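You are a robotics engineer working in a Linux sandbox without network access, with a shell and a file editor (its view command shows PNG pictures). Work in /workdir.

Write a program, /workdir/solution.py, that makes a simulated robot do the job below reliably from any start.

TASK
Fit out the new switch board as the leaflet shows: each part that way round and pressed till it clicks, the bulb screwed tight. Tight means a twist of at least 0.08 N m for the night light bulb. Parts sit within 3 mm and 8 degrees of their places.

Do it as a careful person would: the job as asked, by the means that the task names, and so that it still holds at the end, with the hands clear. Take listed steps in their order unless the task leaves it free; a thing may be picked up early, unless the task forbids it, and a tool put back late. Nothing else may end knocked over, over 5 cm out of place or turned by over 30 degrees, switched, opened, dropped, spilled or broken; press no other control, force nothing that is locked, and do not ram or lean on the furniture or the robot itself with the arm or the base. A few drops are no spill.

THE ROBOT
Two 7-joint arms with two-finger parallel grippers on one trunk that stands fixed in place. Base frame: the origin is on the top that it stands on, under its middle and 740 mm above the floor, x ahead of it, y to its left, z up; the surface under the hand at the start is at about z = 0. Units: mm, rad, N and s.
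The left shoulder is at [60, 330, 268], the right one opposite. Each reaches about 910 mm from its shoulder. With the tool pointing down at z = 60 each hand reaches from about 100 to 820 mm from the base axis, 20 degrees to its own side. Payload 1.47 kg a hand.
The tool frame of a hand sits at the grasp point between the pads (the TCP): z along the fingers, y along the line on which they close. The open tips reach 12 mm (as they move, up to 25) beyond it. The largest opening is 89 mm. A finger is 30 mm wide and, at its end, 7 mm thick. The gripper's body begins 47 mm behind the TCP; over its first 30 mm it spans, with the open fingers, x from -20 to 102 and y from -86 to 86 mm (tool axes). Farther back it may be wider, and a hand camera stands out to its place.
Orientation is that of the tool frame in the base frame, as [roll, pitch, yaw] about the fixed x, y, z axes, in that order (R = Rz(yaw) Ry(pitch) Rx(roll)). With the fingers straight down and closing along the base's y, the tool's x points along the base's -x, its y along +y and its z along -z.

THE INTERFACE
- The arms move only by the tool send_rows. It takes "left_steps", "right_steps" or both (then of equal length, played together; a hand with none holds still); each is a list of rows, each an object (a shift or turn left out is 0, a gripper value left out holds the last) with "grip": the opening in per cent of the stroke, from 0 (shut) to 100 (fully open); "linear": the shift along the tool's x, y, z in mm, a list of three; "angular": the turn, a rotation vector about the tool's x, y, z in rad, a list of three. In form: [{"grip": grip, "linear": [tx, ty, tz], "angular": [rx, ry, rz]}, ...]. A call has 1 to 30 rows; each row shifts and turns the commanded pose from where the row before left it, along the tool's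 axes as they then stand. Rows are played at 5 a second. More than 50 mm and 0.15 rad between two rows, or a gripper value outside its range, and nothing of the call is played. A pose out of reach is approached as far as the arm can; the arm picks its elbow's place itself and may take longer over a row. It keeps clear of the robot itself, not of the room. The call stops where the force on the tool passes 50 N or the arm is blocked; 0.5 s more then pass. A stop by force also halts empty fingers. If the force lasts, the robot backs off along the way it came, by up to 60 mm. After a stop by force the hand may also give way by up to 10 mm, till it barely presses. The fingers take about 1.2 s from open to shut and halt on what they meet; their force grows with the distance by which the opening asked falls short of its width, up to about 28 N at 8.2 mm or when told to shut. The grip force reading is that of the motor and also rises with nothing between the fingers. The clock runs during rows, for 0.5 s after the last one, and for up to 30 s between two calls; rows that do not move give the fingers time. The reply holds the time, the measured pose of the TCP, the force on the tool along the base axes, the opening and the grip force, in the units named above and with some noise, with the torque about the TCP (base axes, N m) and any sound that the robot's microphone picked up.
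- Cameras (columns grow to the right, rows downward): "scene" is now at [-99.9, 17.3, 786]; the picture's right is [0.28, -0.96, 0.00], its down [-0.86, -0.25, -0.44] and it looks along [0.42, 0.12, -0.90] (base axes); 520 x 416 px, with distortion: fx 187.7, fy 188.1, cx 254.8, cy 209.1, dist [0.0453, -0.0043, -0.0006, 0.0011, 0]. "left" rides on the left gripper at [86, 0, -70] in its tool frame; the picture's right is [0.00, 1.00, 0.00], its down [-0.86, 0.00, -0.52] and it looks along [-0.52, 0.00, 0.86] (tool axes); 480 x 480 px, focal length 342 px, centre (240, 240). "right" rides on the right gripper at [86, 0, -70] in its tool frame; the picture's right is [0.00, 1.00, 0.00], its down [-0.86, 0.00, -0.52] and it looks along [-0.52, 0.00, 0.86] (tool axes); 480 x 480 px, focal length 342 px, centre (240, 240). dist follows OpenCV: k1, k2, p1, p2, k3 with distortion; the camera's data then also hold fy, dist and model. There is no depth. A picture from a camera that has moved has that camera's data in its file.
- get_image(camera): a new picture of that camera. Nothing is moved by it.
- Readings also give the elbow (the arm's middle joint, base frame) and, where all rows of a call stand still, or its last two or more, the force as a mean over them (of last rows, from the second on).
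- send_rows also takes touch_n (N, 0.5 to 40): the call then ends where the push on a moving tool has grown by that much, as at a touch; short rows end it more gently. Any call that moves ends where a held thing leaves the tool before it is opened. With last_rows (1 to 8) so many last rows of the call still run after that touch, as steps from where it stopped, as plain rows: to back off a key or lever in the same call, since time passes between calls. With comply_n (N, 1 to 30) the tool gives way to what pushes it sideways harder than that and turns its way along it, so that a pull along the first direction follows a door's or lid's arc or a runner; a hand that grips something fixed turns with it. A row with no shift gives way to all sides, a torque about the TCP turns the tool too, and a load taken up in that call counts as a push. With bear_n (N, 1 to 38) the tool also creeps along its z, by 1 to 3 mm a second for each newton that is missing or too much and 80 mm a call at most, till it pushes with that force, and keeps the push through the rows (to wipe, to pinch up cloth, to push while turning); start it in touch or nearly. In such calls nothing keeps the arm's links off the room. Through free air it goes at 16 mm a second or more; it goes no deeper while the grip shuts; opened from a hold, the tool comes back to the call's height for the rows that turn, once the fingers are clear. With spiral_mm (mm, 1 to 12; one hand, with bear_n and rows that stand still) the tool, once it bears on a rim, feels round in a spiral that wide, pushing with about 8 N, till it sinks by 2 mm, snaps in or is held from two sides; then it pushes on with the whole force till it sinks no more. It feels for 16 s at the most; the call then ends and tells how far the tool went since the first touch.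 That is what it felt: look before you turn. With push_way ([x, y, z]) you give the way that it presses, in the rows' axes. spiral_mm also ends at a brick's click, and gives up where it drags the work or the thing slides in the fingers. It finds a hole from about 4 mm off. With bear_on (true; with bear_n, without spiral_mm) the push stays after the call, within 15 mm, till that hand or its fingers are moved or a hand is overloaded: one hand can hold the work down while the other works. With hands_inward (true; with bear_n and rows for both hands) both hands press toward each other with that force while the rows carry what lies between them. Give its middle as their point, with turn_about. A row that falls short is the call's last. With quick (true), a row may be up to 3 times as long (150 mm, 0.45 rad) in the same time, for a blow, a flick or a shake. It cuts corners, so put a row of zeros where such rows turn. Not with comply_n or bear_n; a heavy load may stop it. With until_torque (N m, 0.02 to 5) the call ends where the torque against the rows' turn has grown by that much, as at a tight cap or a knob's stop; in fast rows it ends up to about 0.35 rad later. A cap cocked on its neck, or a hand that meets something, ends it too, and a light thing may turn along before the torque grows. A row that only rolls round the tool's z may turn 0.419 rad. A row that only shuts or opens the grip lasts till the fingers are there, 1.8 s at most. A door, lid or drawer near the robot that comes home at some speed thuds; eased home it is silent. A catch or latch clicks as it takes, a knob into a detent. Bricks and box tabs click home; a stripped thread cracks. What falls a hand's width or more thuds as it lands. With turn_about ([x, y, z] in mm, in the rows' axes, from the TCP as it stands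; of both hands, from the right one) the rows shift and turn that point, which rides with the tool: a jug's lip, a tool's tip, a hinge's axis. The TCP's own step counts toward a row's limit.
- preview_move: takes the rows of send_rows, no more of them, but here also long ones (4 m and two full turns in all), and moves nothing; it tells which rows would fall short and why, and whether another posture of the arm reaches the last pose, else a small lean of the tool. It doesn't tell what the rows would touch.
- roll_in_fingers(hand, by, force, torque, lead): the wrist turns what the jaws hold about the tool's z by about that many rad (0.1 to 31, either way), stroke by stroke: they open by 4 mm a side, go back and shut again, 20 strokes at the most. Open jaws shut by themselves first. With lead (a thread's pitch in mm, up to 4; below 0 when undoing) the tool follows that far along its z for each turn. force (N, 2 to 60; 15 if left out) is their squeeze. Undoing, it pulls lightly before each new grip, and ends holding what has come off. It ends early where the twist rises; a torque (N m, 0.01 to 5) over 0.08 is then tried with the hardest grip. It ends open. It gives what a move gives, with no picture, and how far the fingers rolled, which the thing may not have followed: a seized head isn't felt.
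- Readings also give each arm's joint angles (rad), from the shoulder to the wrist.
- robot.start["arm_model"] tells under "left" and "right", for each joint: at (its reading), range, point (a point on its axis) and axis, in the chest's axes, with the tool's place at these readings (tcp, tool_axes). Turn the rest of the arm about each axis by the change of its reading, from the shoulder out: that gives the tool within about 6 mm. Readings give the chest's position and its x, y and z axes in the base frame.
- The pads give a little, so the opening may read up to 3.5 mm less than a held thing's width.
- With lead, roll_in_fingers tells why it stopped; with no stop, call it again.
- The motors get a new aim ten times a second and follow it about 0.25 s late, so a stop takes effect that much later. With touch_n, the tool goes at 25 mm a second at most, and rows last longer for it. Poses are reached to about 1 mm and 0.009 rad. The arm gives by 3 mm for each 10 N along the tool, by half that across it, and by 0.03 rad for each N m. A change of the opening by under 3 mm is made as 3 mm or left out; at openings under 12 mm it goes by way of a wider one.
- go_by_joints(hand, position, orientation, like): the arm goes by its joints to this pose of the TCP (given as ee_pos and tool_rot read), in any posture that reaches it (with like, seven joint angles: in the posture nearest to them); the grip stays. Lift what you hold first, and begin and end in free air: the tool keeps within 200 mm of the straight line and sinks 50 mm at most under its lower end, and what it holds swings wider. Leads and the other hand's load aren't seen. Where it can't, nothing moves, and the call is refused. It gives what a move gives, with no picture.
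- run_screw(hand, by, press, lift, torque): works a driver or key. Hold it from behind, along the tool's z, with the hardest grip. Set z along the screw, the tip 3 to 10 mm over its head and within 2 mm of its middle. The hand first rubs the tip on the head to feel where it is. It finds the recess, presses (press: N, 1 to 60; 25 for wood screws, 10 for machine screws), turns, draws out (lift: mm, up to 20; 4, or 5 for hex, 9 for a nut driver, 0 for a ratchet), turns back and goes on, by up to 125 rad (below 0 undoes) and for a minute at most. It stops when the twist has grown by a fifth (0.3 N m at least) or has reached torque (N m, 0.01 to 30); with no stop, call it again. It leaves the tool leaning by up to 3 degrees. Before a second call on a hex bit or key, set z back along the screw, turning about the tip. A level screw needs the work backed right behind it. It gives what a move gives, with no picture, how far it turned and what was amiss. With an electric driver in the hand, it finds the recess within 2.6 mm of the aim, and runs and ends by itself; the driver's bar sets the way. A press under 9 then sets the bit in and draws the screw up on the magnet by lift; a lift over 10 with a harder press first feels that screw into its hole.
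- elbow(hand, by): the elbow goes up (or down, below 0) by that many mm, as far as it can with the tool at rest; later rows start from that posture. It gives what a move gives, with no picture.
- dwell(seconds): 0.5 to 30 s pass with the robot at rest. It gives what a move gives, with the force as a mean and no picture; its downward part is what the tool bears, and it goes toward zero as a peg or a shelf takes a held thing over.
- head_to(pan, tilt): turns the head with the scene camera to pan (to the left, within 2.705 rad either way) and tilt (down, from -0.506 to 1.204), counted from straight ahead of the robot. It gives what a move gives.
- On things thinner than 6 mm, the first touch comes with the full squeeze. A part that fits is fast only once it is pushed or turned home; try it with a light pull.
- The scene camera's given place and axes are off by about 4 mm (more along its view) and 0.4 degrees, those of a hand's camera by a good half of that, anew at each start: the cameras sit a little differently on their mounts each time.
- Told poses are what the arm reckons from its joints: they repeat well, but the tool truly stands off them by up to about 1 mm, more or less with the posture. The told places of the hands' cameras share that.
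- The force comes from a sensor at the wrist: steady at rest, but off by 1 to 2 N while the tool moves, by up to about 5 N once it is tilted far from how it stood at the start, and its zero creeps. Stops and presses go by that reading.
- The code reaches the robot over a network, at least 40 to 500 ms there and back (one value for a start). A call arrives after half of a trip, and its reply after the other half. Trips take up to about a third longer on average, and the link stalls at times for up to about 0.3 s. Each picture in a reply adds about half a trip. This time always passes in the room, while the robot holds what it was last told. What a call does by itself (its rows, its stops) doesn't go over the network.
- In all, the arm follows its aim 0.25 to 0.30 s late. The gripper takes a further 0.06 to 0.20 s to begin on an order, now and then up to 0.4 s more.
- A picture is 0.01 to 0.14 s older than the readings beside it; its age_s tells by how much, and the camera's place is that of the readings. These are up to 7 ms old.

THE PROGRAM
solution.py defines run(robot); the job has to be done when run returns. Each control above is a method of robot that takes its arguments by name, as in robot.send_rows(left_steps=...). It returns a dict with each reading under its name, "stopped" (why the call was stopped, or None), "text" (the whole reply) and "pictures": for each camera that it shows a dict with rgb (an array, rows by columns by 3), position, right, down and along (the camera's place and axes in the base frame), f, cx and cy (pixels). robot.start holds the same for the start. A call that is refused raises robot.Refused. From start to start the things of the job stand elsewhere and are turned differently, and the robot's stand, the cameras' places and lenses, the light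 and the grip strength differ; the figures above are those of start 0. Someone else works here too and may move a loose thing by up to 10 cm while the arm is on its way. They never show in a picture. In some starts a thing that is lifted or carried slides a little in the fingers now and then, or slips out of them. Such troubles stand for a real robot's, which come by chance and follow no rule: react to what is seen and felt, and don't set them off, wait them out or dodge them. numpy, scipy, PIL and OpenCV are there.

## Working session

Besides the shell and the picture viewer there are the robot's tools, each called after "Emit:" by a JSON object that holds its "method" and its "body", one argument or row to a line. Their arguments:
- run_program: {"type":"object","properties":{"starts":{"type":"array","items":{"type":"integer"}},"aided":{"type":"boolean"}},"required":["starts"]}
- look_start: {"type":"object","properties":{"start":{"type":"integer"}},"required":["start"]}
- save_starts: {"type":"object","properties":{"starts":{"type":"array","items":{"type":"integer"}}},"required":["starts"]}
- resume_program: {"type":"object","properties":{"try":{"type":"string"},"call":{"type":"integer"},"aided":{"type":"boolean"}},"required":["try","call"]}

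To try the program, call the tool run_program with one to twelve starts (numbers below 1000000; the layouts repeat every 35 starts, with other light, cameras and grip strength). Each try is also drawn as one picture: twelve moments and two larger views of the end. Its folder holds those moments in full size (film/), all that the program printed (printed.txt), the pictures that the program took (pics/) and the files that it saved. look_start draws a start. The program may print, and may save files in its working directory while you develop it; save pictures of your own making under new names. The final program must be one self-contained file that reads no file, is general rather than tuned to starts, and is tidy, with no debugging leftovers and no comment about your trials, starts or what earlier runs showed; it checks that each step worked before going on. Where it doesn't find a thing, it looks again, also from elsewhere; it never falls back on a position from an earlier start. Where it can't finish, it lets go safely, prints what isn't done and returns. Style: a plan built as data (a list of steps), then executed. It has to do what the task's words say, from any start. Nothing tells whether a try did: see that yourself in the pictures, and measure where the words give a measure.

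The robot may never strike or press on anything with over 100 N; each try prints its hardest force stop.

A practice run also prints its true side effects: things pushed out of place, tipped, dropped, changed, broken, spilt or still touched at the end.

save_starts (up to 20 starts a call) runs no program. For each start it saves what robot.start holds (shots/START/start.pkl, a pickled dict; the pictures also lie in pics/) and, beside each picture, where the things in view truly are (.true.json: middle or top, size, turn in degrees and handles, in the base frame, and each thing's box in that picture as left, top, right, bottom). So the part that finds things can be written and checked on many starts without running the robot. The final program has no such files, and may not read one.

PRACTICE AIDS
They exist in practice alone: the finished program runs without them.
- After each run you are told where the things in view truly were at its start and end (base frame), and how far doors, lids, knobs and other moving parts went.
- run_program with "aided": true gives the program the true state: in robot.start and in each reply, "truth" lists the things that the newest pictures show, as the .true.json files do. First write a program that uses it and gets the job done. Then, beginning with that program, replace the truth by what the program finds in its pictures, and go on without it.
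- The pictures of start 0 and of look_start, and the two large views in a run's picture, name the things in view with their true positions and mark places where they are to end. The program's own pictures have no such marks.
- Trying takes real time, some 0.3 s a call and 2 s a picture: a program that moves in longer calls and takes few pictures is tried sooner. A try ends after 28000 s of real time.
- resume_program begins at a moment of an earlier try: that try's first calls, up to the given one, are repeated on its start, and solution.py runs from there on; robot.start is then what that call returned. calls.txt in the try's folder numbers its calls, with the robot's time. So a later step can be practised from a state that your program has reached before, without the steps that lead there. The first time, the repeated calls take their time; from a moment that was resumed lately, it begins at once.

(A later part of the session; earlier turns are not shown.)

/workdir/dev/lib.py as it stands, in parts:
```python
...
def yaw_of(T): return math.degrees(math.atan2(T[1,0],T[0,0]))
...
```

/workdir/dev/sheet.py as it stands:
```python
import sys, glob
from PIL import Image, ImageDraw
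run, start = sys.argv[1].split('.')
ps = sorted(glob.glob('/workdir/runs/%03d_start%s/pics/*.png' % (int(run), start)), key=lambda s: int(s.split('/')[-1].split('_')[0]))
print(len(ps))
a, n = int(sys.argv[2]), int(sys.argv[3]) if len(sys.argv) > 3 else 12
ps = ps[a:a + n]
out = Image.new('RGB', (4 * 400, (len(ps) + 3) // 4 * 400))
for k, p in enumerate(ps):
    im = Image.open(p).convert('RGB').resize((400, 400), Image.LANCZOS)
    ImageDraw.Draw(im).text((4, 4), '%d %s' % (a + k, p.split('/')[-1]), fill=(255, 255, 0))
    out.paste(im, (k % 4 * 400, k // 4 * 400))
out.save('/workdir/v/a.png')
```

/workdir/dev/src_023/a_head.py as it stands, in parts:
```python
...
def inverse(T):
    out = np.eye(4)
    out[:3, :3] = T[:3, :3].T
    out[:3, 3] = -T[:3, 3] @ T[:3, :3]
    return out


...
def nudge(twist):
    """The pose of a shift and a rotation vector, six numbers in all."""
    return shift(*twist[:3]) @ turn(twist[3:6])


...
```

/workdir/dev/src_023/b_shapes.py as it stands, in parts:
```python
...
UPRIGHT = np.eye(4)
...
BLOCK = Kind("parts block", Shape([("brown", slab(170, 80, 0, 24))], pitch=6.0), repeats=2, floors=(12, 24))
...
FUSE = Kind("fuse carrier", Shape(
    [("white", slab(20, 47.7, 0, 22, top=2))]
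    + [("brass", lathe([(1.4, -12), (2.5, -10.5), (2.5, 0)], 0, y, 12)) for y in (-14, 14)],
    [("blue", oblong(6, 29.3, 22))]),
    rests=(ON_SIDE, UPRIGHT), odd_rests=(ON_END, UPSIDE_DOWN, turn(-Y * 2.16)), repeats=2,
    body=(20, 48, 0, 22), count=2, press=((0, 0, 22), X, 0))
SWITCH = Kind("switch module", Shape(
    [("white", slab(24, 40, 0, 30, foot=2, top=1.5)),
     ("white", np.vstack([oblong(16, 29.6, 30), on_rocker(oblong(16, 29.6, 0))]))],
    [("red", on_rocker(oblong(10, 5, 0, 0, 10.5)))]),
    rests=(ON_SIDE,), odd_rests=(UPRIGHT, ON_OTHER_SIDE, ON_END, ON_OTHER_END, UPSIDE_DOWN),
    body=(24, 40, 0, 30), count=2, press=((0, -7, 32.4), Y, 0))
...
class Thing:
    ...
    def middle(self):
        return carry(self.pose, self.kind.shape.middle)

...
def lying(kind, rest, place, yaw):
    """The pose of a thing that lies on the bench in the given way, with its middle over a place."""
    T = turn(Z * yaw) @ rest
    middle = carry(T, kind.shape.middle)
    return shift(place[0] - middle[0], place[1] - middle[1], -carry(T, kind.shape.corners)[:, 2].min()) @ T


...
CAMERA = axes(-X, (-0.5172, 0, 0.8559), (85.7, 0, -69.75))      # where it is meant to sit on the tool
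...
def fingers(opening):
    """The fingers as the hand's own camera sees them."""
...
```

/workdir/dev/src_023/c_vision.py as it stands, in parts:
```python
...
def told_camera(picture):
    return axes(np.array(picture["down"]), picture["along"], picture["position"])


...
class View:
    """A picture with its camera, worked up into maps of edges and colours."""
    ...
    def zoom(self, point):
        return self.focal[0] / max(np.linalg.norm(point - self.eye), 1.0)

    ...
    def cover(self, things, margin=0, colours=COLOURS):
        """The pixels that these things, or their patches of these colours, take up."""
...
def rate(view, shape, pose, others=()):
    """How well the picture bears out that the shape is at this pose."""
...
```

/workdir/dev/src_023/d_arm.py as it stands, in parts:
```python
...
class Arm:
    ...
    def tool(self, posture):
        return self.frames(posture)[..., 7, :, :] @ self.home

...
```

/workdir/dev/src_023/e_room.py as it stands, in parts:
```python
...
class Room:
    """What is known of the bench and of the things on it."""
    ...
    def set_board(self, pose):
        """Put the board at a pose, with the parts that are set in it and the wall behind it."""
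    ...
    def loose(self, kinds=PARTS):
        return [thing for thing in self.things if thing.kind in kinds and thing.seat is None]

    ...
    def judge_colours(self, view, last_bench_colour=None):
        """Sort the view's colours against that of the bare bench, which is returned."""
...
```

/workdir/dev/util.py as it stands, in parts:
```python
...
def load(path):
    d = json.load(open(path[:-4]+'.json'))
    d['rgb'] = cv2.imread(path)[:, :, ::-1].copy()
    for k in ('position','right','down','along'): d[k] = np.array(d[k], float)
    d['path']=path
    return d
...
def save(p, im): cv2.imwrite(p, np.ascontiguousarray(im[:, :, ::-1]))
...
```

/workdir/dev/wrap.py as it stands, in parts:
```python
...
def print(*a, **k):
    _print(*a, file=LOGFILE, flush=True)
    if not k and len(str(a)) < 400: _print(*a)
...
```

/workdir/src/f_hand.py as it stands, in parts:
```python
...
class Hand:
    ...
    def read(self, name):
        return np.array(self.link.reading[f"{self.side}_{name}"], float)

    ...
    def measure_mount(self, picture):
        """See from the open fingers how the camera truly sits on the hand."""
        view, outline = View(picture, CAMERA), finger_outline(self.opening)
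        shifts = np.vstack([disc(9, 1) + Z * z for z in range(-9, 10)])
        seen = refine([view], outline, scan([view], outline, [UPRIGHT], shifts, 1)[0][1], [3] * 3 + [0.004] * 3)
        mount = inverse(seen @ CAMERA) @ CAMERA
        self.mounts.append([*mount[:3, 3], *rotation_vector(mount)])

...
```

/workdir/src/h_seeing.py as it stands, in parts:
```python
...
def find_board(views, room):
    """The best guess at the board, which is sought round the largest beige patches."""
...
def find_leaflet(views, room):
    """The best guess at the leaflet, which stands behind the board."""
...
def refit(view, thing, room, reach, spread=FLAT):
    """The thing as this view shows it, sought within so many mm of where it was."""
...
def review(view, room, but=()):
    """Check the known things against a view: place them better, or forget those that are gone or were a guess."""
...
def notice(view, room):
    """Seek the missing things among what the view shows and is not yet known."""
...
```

View /workdir/v/b.png

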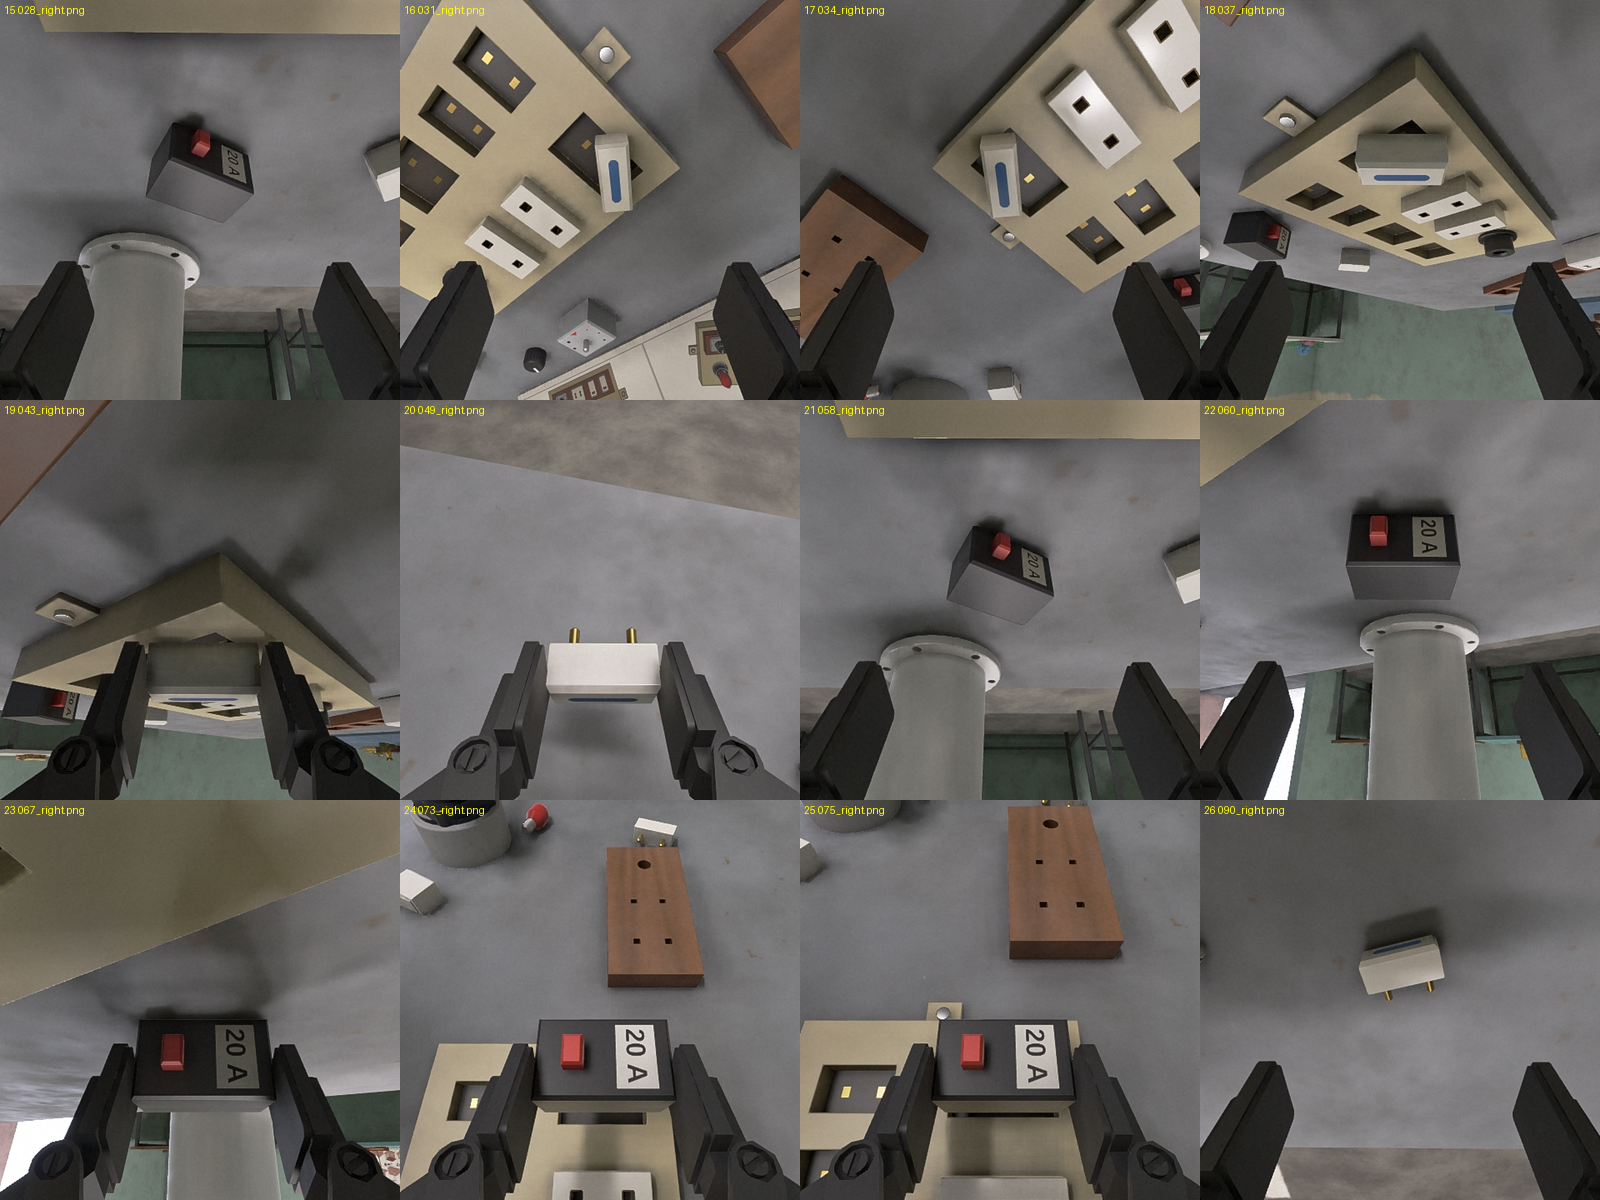

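View /workdir/v/c.png

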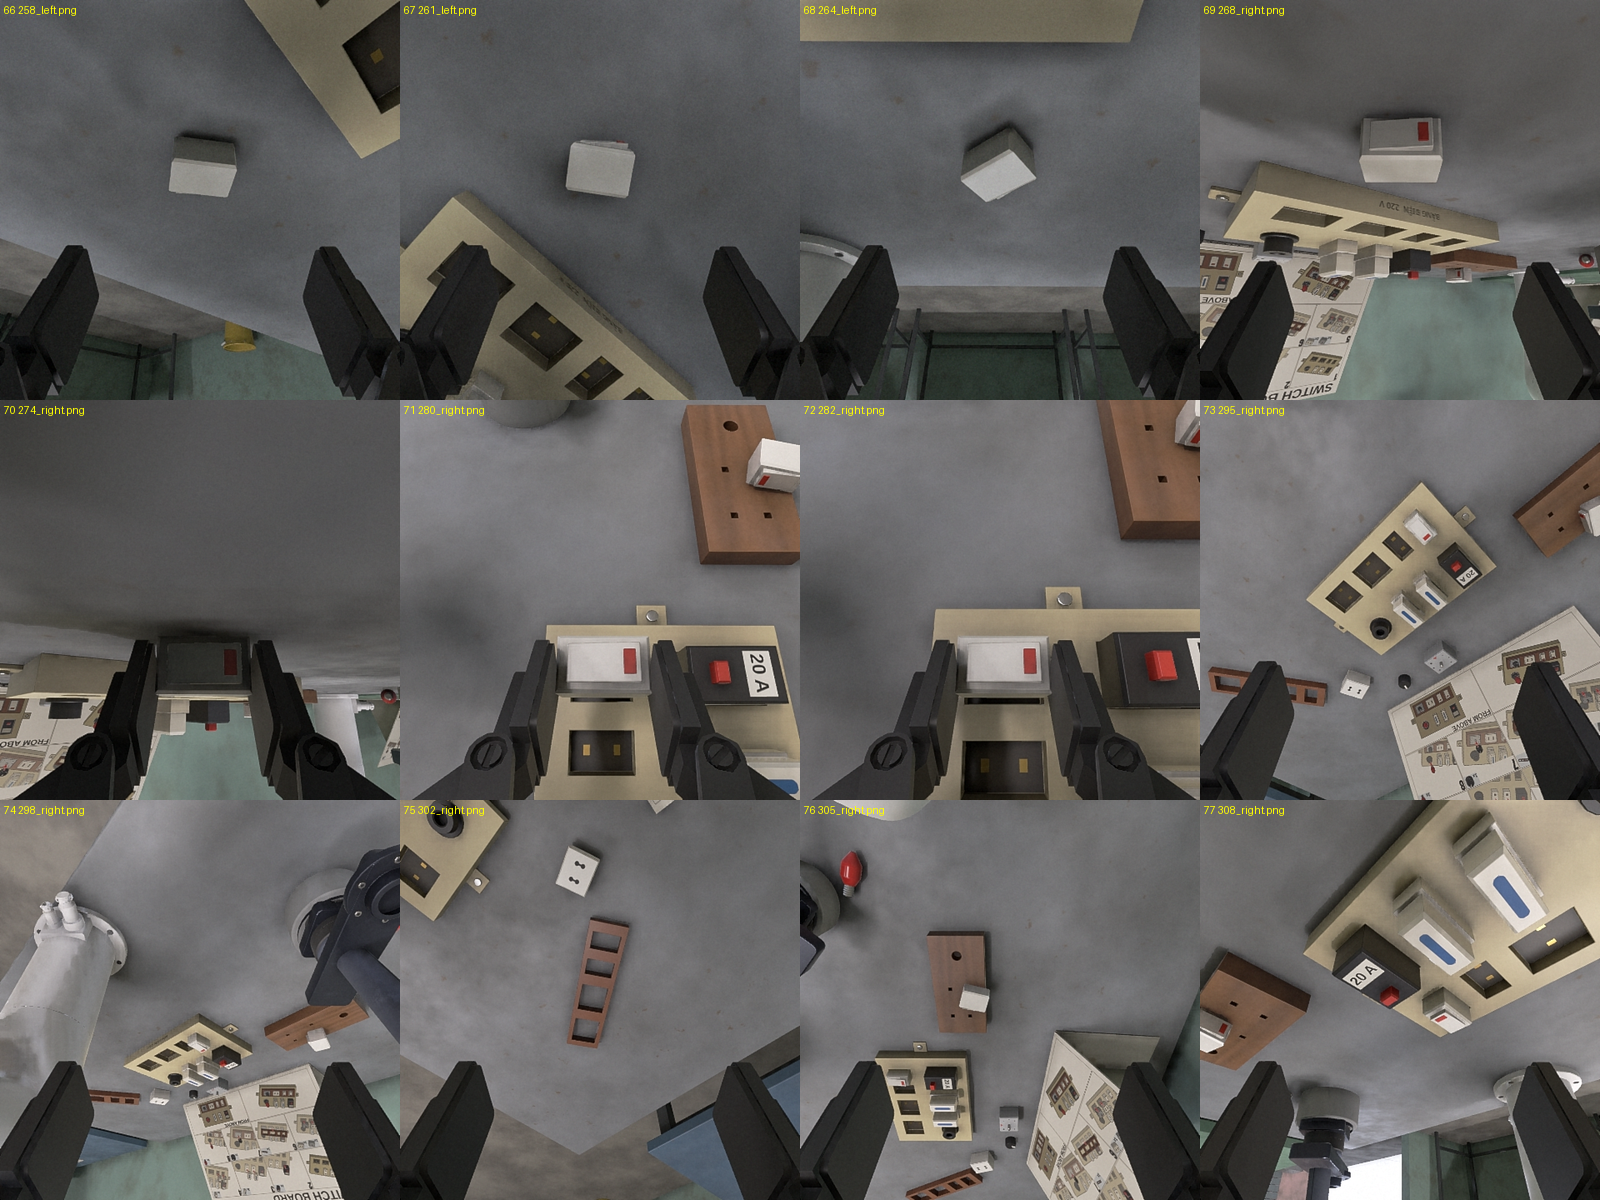

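```bash
cd /workdir; python3 dev/sheet.py 40.5280 54 12 && cp v/a.png v/b.png; python3 dev/sheet.py 40.5280 31 20 && python3 -c "
from PIL import Image
im=Image.open('v/a.png'); im.resize((1200,1500),Image.LANCZOS).save('v/c.png')"
```

```text
222
222
```

View /workdir/v/b.png

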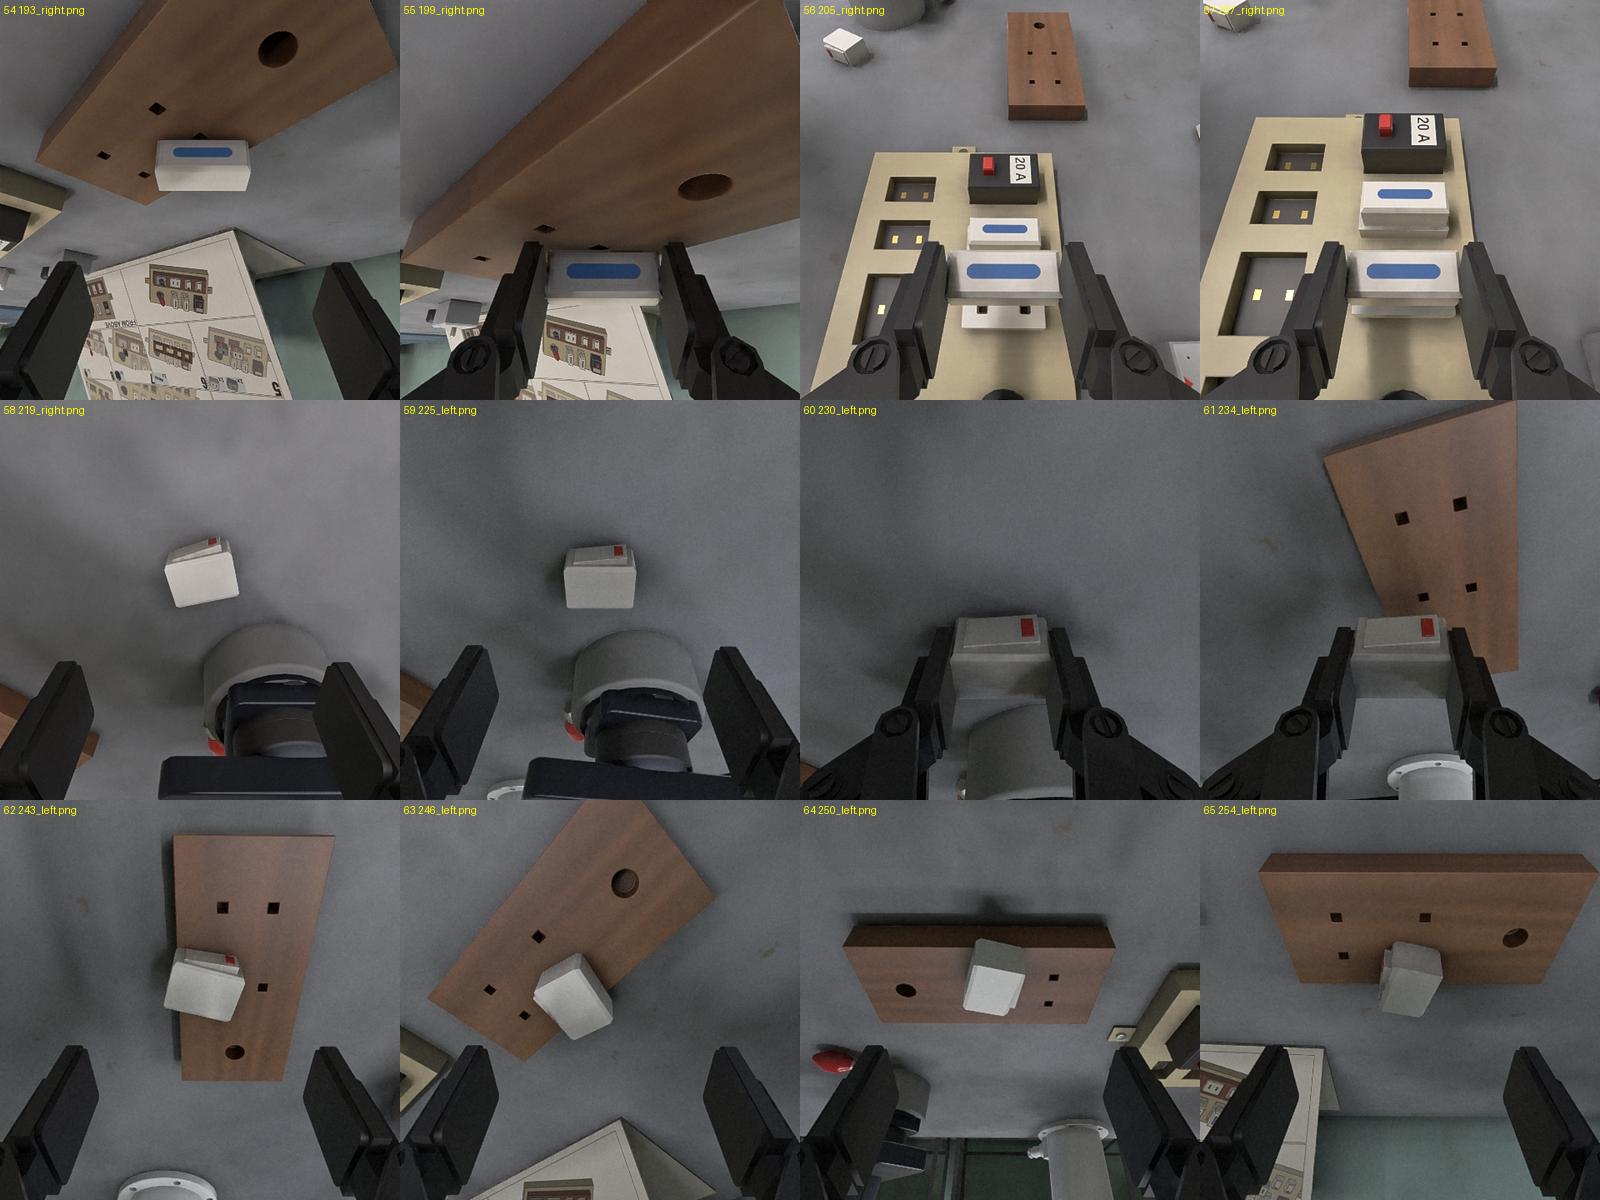

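View /workdir/v/c.png

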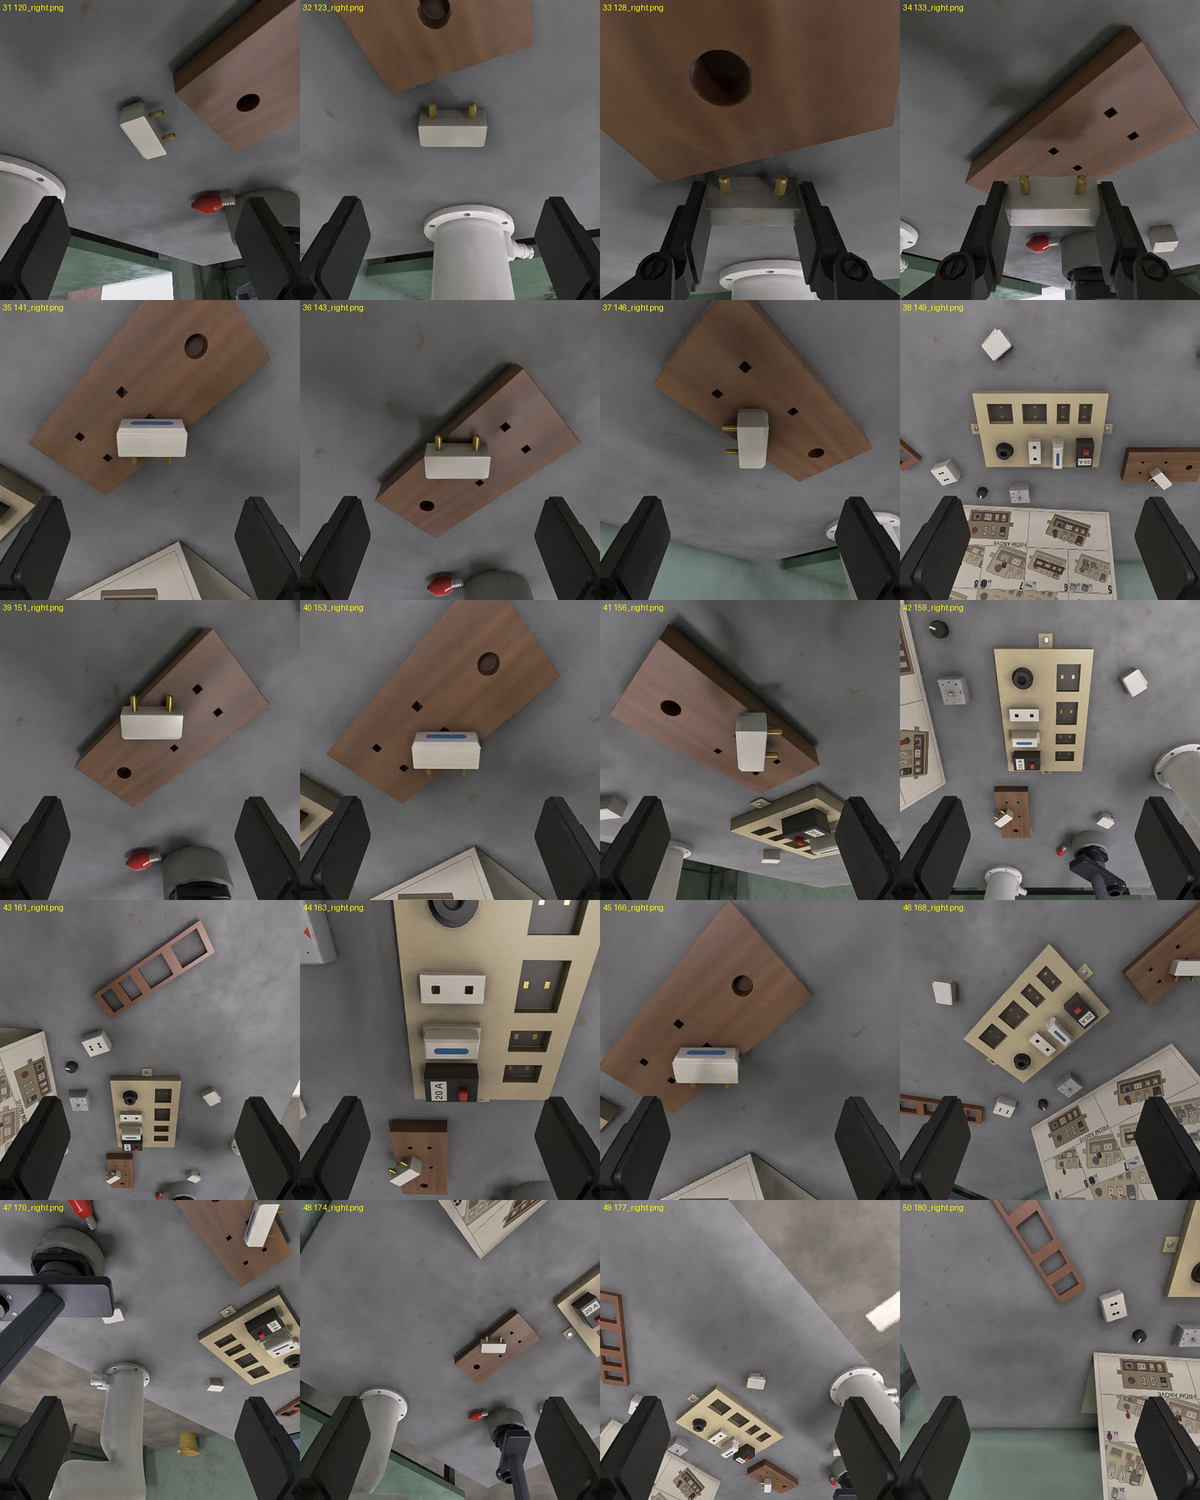

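```bash
cd /workdir && cat > dev/t47.py <<'E'
from lib import *
from PIL import Image
D='/workdir/runs/040_start5280/pics/'
def pic(n): return dict(json.load(open(D+n+'.json')),rgb=np.array(Image.open(D+n+'.png').convert('RGB')))
class H: opening=88.8; mounts=[]
room=Room(); bench=None
for n in ('003_right','007_right','011_right','015_right'): Hand.measure_mount(H,pic(n))
def view_of(n):
    global bench
    p=pic(n); tool=told_camera(p)@inverse(CAMERA)
    v=View(p,tool@CAMERA@nudge(np.median(H.mounts,0))); v.screens=[Thing(fingers(88.8),tool)]
    bench=room.judge_colours(v,bench); return v
v=view_of('011_right'); room.set_board(find_board([v],room).pose); v=view_of('011_right')
room.things.append(find_leaflet([v,view_of('015_right'),view_of('026_right')],room)); room.unknown=80
def b(t): return '%s@%s yaw%.0f m%.2f z%.2f'%(t.kind.name,t.middle.round(0),yaw_of(t.pose),t.match,t.zoom)
for n in '011 015 017 020 023 026 028 031 034 058 090 120'.split():
    if n=='028': room.unknown=0
    v=view_of(n+'_right'); before=list(room.things)
    for t in room.loose([BLOCK]):
        p,r=refit(v,t,room,4); print(n,'   block',b(t),r,'zoom',v.zoom(t.middle)*r.shown)
    if n!='011': review(v,room)
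    mid=list(room.things); notice(v,room)
    print(n,['-'+b(t) for t in before if t not in mid],['+'+b(t) for t in room.things if t not in mid])
E
cd dev && python3 t47.py
```

```text
011 [] ['+parts block@[240.  57.  12.] yaw135 m0.82 z0.54', '+face frame@[ 621. -455.    8.] yaw-102 m0.88 z0.18', '+socket module@[ 602. -277.   15.] yaw65 m0.79 z0.62', '+switch module@[ 308. -357.   12.] yaw-99 m0.75 z0.78', '+fan speed module@[ 529. -115.   20.] yaw136 m0.71 z0.64', '+fan speed knob@[ 602. -180.    8.] yaw-63 m0.96 z0.60', '+fuse carrier@[340. -98.  39.] yaw96 m0.85 z0.74', '+circuit breaker@[ 214. -265.   17.] yaw-164 m0.74 z0.74']
015    block parts block@[240.  57.  12.] yaw135 m0.82 z0.54 Rating(score=np.float64(1405.16580946183), edges=np.float64(0.9018540117239361), colours=np.float64(0.7031180056854714), shown=np.float64(0.9375)) zoom 0.5849323056503359
015 [] []
017    block parts block@[240.  57.  12.] yaw135 m0.83 z0.58 Rating(score=np.float64(1260.180073912671), edges=np.float64(0.8656360138414573), colours=np.float64(0.6597037762554777), shown=np.float64(1.0)) zoom 0.43153122213476375
017 [] ['+switch module@[ 55. -99.  12.] yaw105 m0.76 z0.49']
020    block parts block@[240.  57.  12.] yaw135 m0.83 z0.58 Rating(score=np.float64(-0.6000000000000001), edges=np.float64(0.0), colours=np.float64(0.0), shown=np.float64(0.0)) zoom 0.0
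020 ['-face frame@[ 621. -455.    8.] yaw-102 m0.88 z0.18'] ['+face frame@[ 621. -454.    8.] yaw-102 m0.89 z0.80']
023    block parts block@[240.  57.  12.] yaw135 m0.83 z0.58 Rating(score=np.float64(-0.6000000000000001), edges=np.float64(0.0), colours=np.float64(0.0), shown=np.float64(0.0)) zoom 0.0
023 ['-switch module@[ 55. -99.  12.] yaw105 m0.76 z0.49'] ['+switch module@[ 51. -96.  12.] yaw103 m0.80 z0.79', '+night light bulb@[33. 81. 12.] yaw114 m0.90 z0.81']
026    block parts block@[240.  57.  12.] yaw135 m0.83 z0.58 Rating(score=np.float64(875.6077179173883), edges=np.float64(0.8525798018870357), colours=np.float64(0.2775892980821411), shown=np.float64(1.0)) zoom 0.7570450585792323
026 [] ['+fuse carrier@[164. 161.  10.] yaw-66 m0.75 z0.68']
028    block parts block@[241.  57.  12.] yaw135 m0.65 z0.76 Rating(score=np.float64(-0.6000000000000001), edges=np.float64(0.0), colours=np.float64(0.0), shown=np.float64(0.0)) zoom 0.0
028 [] []
031    block parts block@[241.  57.  12.] yaw135 m0.65 z0.76 Rating(score=np.float64(235.6820634927446), edges=np.float64(0.8689332934740008), colours=np.float64(0.40250475511881195), shown=np.float64(0.23214285714285715)) zoom 0.3203672554991893
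031 ['-fuse carrier@[335. -94.  39.] yaw96 m0.39 z1.89'] ['+fuse carrier@[342. -91.  27.] yaw96 m0.92 z1.71']
034    block parts block@[241.  57.  12.] yaw135 m0.65 z0.76 Rating(score=np.float64(604.8095616682316), edges=np.float64(0.8450662662091385), colours=np.float64(0.6546685124905481), shown=np.float64(0.5393258426966292)) zoom 0.6280970385760251
034 [] []
058    block parts block@[241.  57.  12.] yaw135 m0.65 z0.76 Rating(score=np.float64(-0.6000000000000001), edges=np.float64(0.0), colours=np.float64(0.0), shown=np.float64(0.0)) zoom 0.0
058 [] []
090    block parts block@[241.  57.  12.] yaw135 m0.65 z0.76 Rating(score=np.float64(-0.6000000000000001), edges=np.float64(0.0), colours=np.float64(0.0), shown=np.float64(0.0)) zoom 0.0
090 [] []
120    block parts block@[241.  57.  12.] yaw135 m0.65 z0.76 Rating(score=np.float64(181.96105058781174), edges=np.float64(0.7287147737036407), colours=np.float64(0.12823203196385952), shown=np.float64(0.38613861386138615)) zoom 0.7651223856388298
120 [] []
```

```bash
cd /workdir && cp -r src dev/src_039 && cat > dev/t48.py <<'E'
exec(open('t47.py').read().split("for n in '011 015")[0])
room.unknown=0
blk=Thing(BLOCK,lying(BLOCK,UPRIGHT,(240,57),np.radians(135)))
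for n in '015 026 120 149 305'.split():
    v=view_of(n+'_right'); m=v.cover([blk],-3)&v.free
    print(n,'a',np.percentile(v.redness[m],[10,50,90]),'b',np.percentile(v.yellowness[m],[10,50,90]),rate(v,BLOCK.shape,blk.pose).match)
base=list(room.things)
for mir in (0,1,2):
  for n in '120_right 141_right 143_right 149_right 243_left 246_left 305_right'.split():
    room.things=list(base); room.mirages=[np.array([262,66,12.])]*mir
    room.missing=lambda but=():[k for k in (SWITCH if int(n[:3])>200 else FUSE,BLOCK) if k not in [t.kind for t in room.things]]
    v=view_of(n); notice(v,room); print(mir,n,[b(t) for t in room.things if t not in base])
E
cd dev && python3 t48.py
```

```text
015 a [0.22 0.24 0.27] b [0.2  0.23 0.25] 0.8218549474817073
026 a [0.15 0.18 0.22] b [0.08 0.12 0.16] 0.562308611703864
120 a [0.12 0.15 0.23] b [0.04 0.06 0.27] 0.4004677269106043
149 a [0.21 0.24 0.27] b [0.17 0.23 0.27] 0.7477462727387818
305 a [0.03 0.18 0.2 ] b [0.05 0.11 0.15] 0.3789015639302909
0 120_right ['fuse carrier@[163. 161.  10.] yaw-66 m0.80 z1.88']
0 141_right ['fuse carrier@[277.  64.  10.] yaw-0 m0.53 z1.83']
0 143_right ['fuse carrier@[236.  72.  16.] yaw0 m0.52 z1.73']
0 149_right ['parts block@[240.  58.  12.] yaw135 m0.77 z0.59', 'fuse carrier@[ 612. -281.   16.] yaw154 m0.53 z0.61']
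0 243_left ['switch module@[257.  79.  12.] yaw120 m0.65 z1.83']
0 246_left ['switch module@[272.  62.  12.] yaw121 m0.54 z1.80']
0 305_right ['switch module@[271.  54.  12.] yaw115 m0.68 z0.73', 'parts block@[239.  57.  12.] yaw135 m0.51 z0.69']
1 120_right ['fuse carrier@[163. 161.  10.] yaw-66 m0.80 z1.88']
1 141_right []
1 143_right []
1 149_right ['parts block@[240.  58.  12.] yaw135 m0.77 z0.59', 'fuse carrier@[ 612. -281.   16.] yaw154 m0.53 z0.61']
1 243_left ['switch module@[257.  79.  12.] yaw120 m0.65 z1.83']
1 246_left []
1 305_right ['switch module@[271.  54.  12.] yaw115 m0.68 z0.73']
2 120_right ['fuse carrier@[163. 161.  10.] yaw-66 m0.80 z1.88']
2 141_right []
2 143_right []
2 149_right ['fuse carrier@[ 612. -281.   16.] yaw154 m0.53 z0.61']
2 243_left []
2 246_left []
2 305_right ['switch module@[ 539. -127.   12.] yaw-43 m0.56 z0.50']
```

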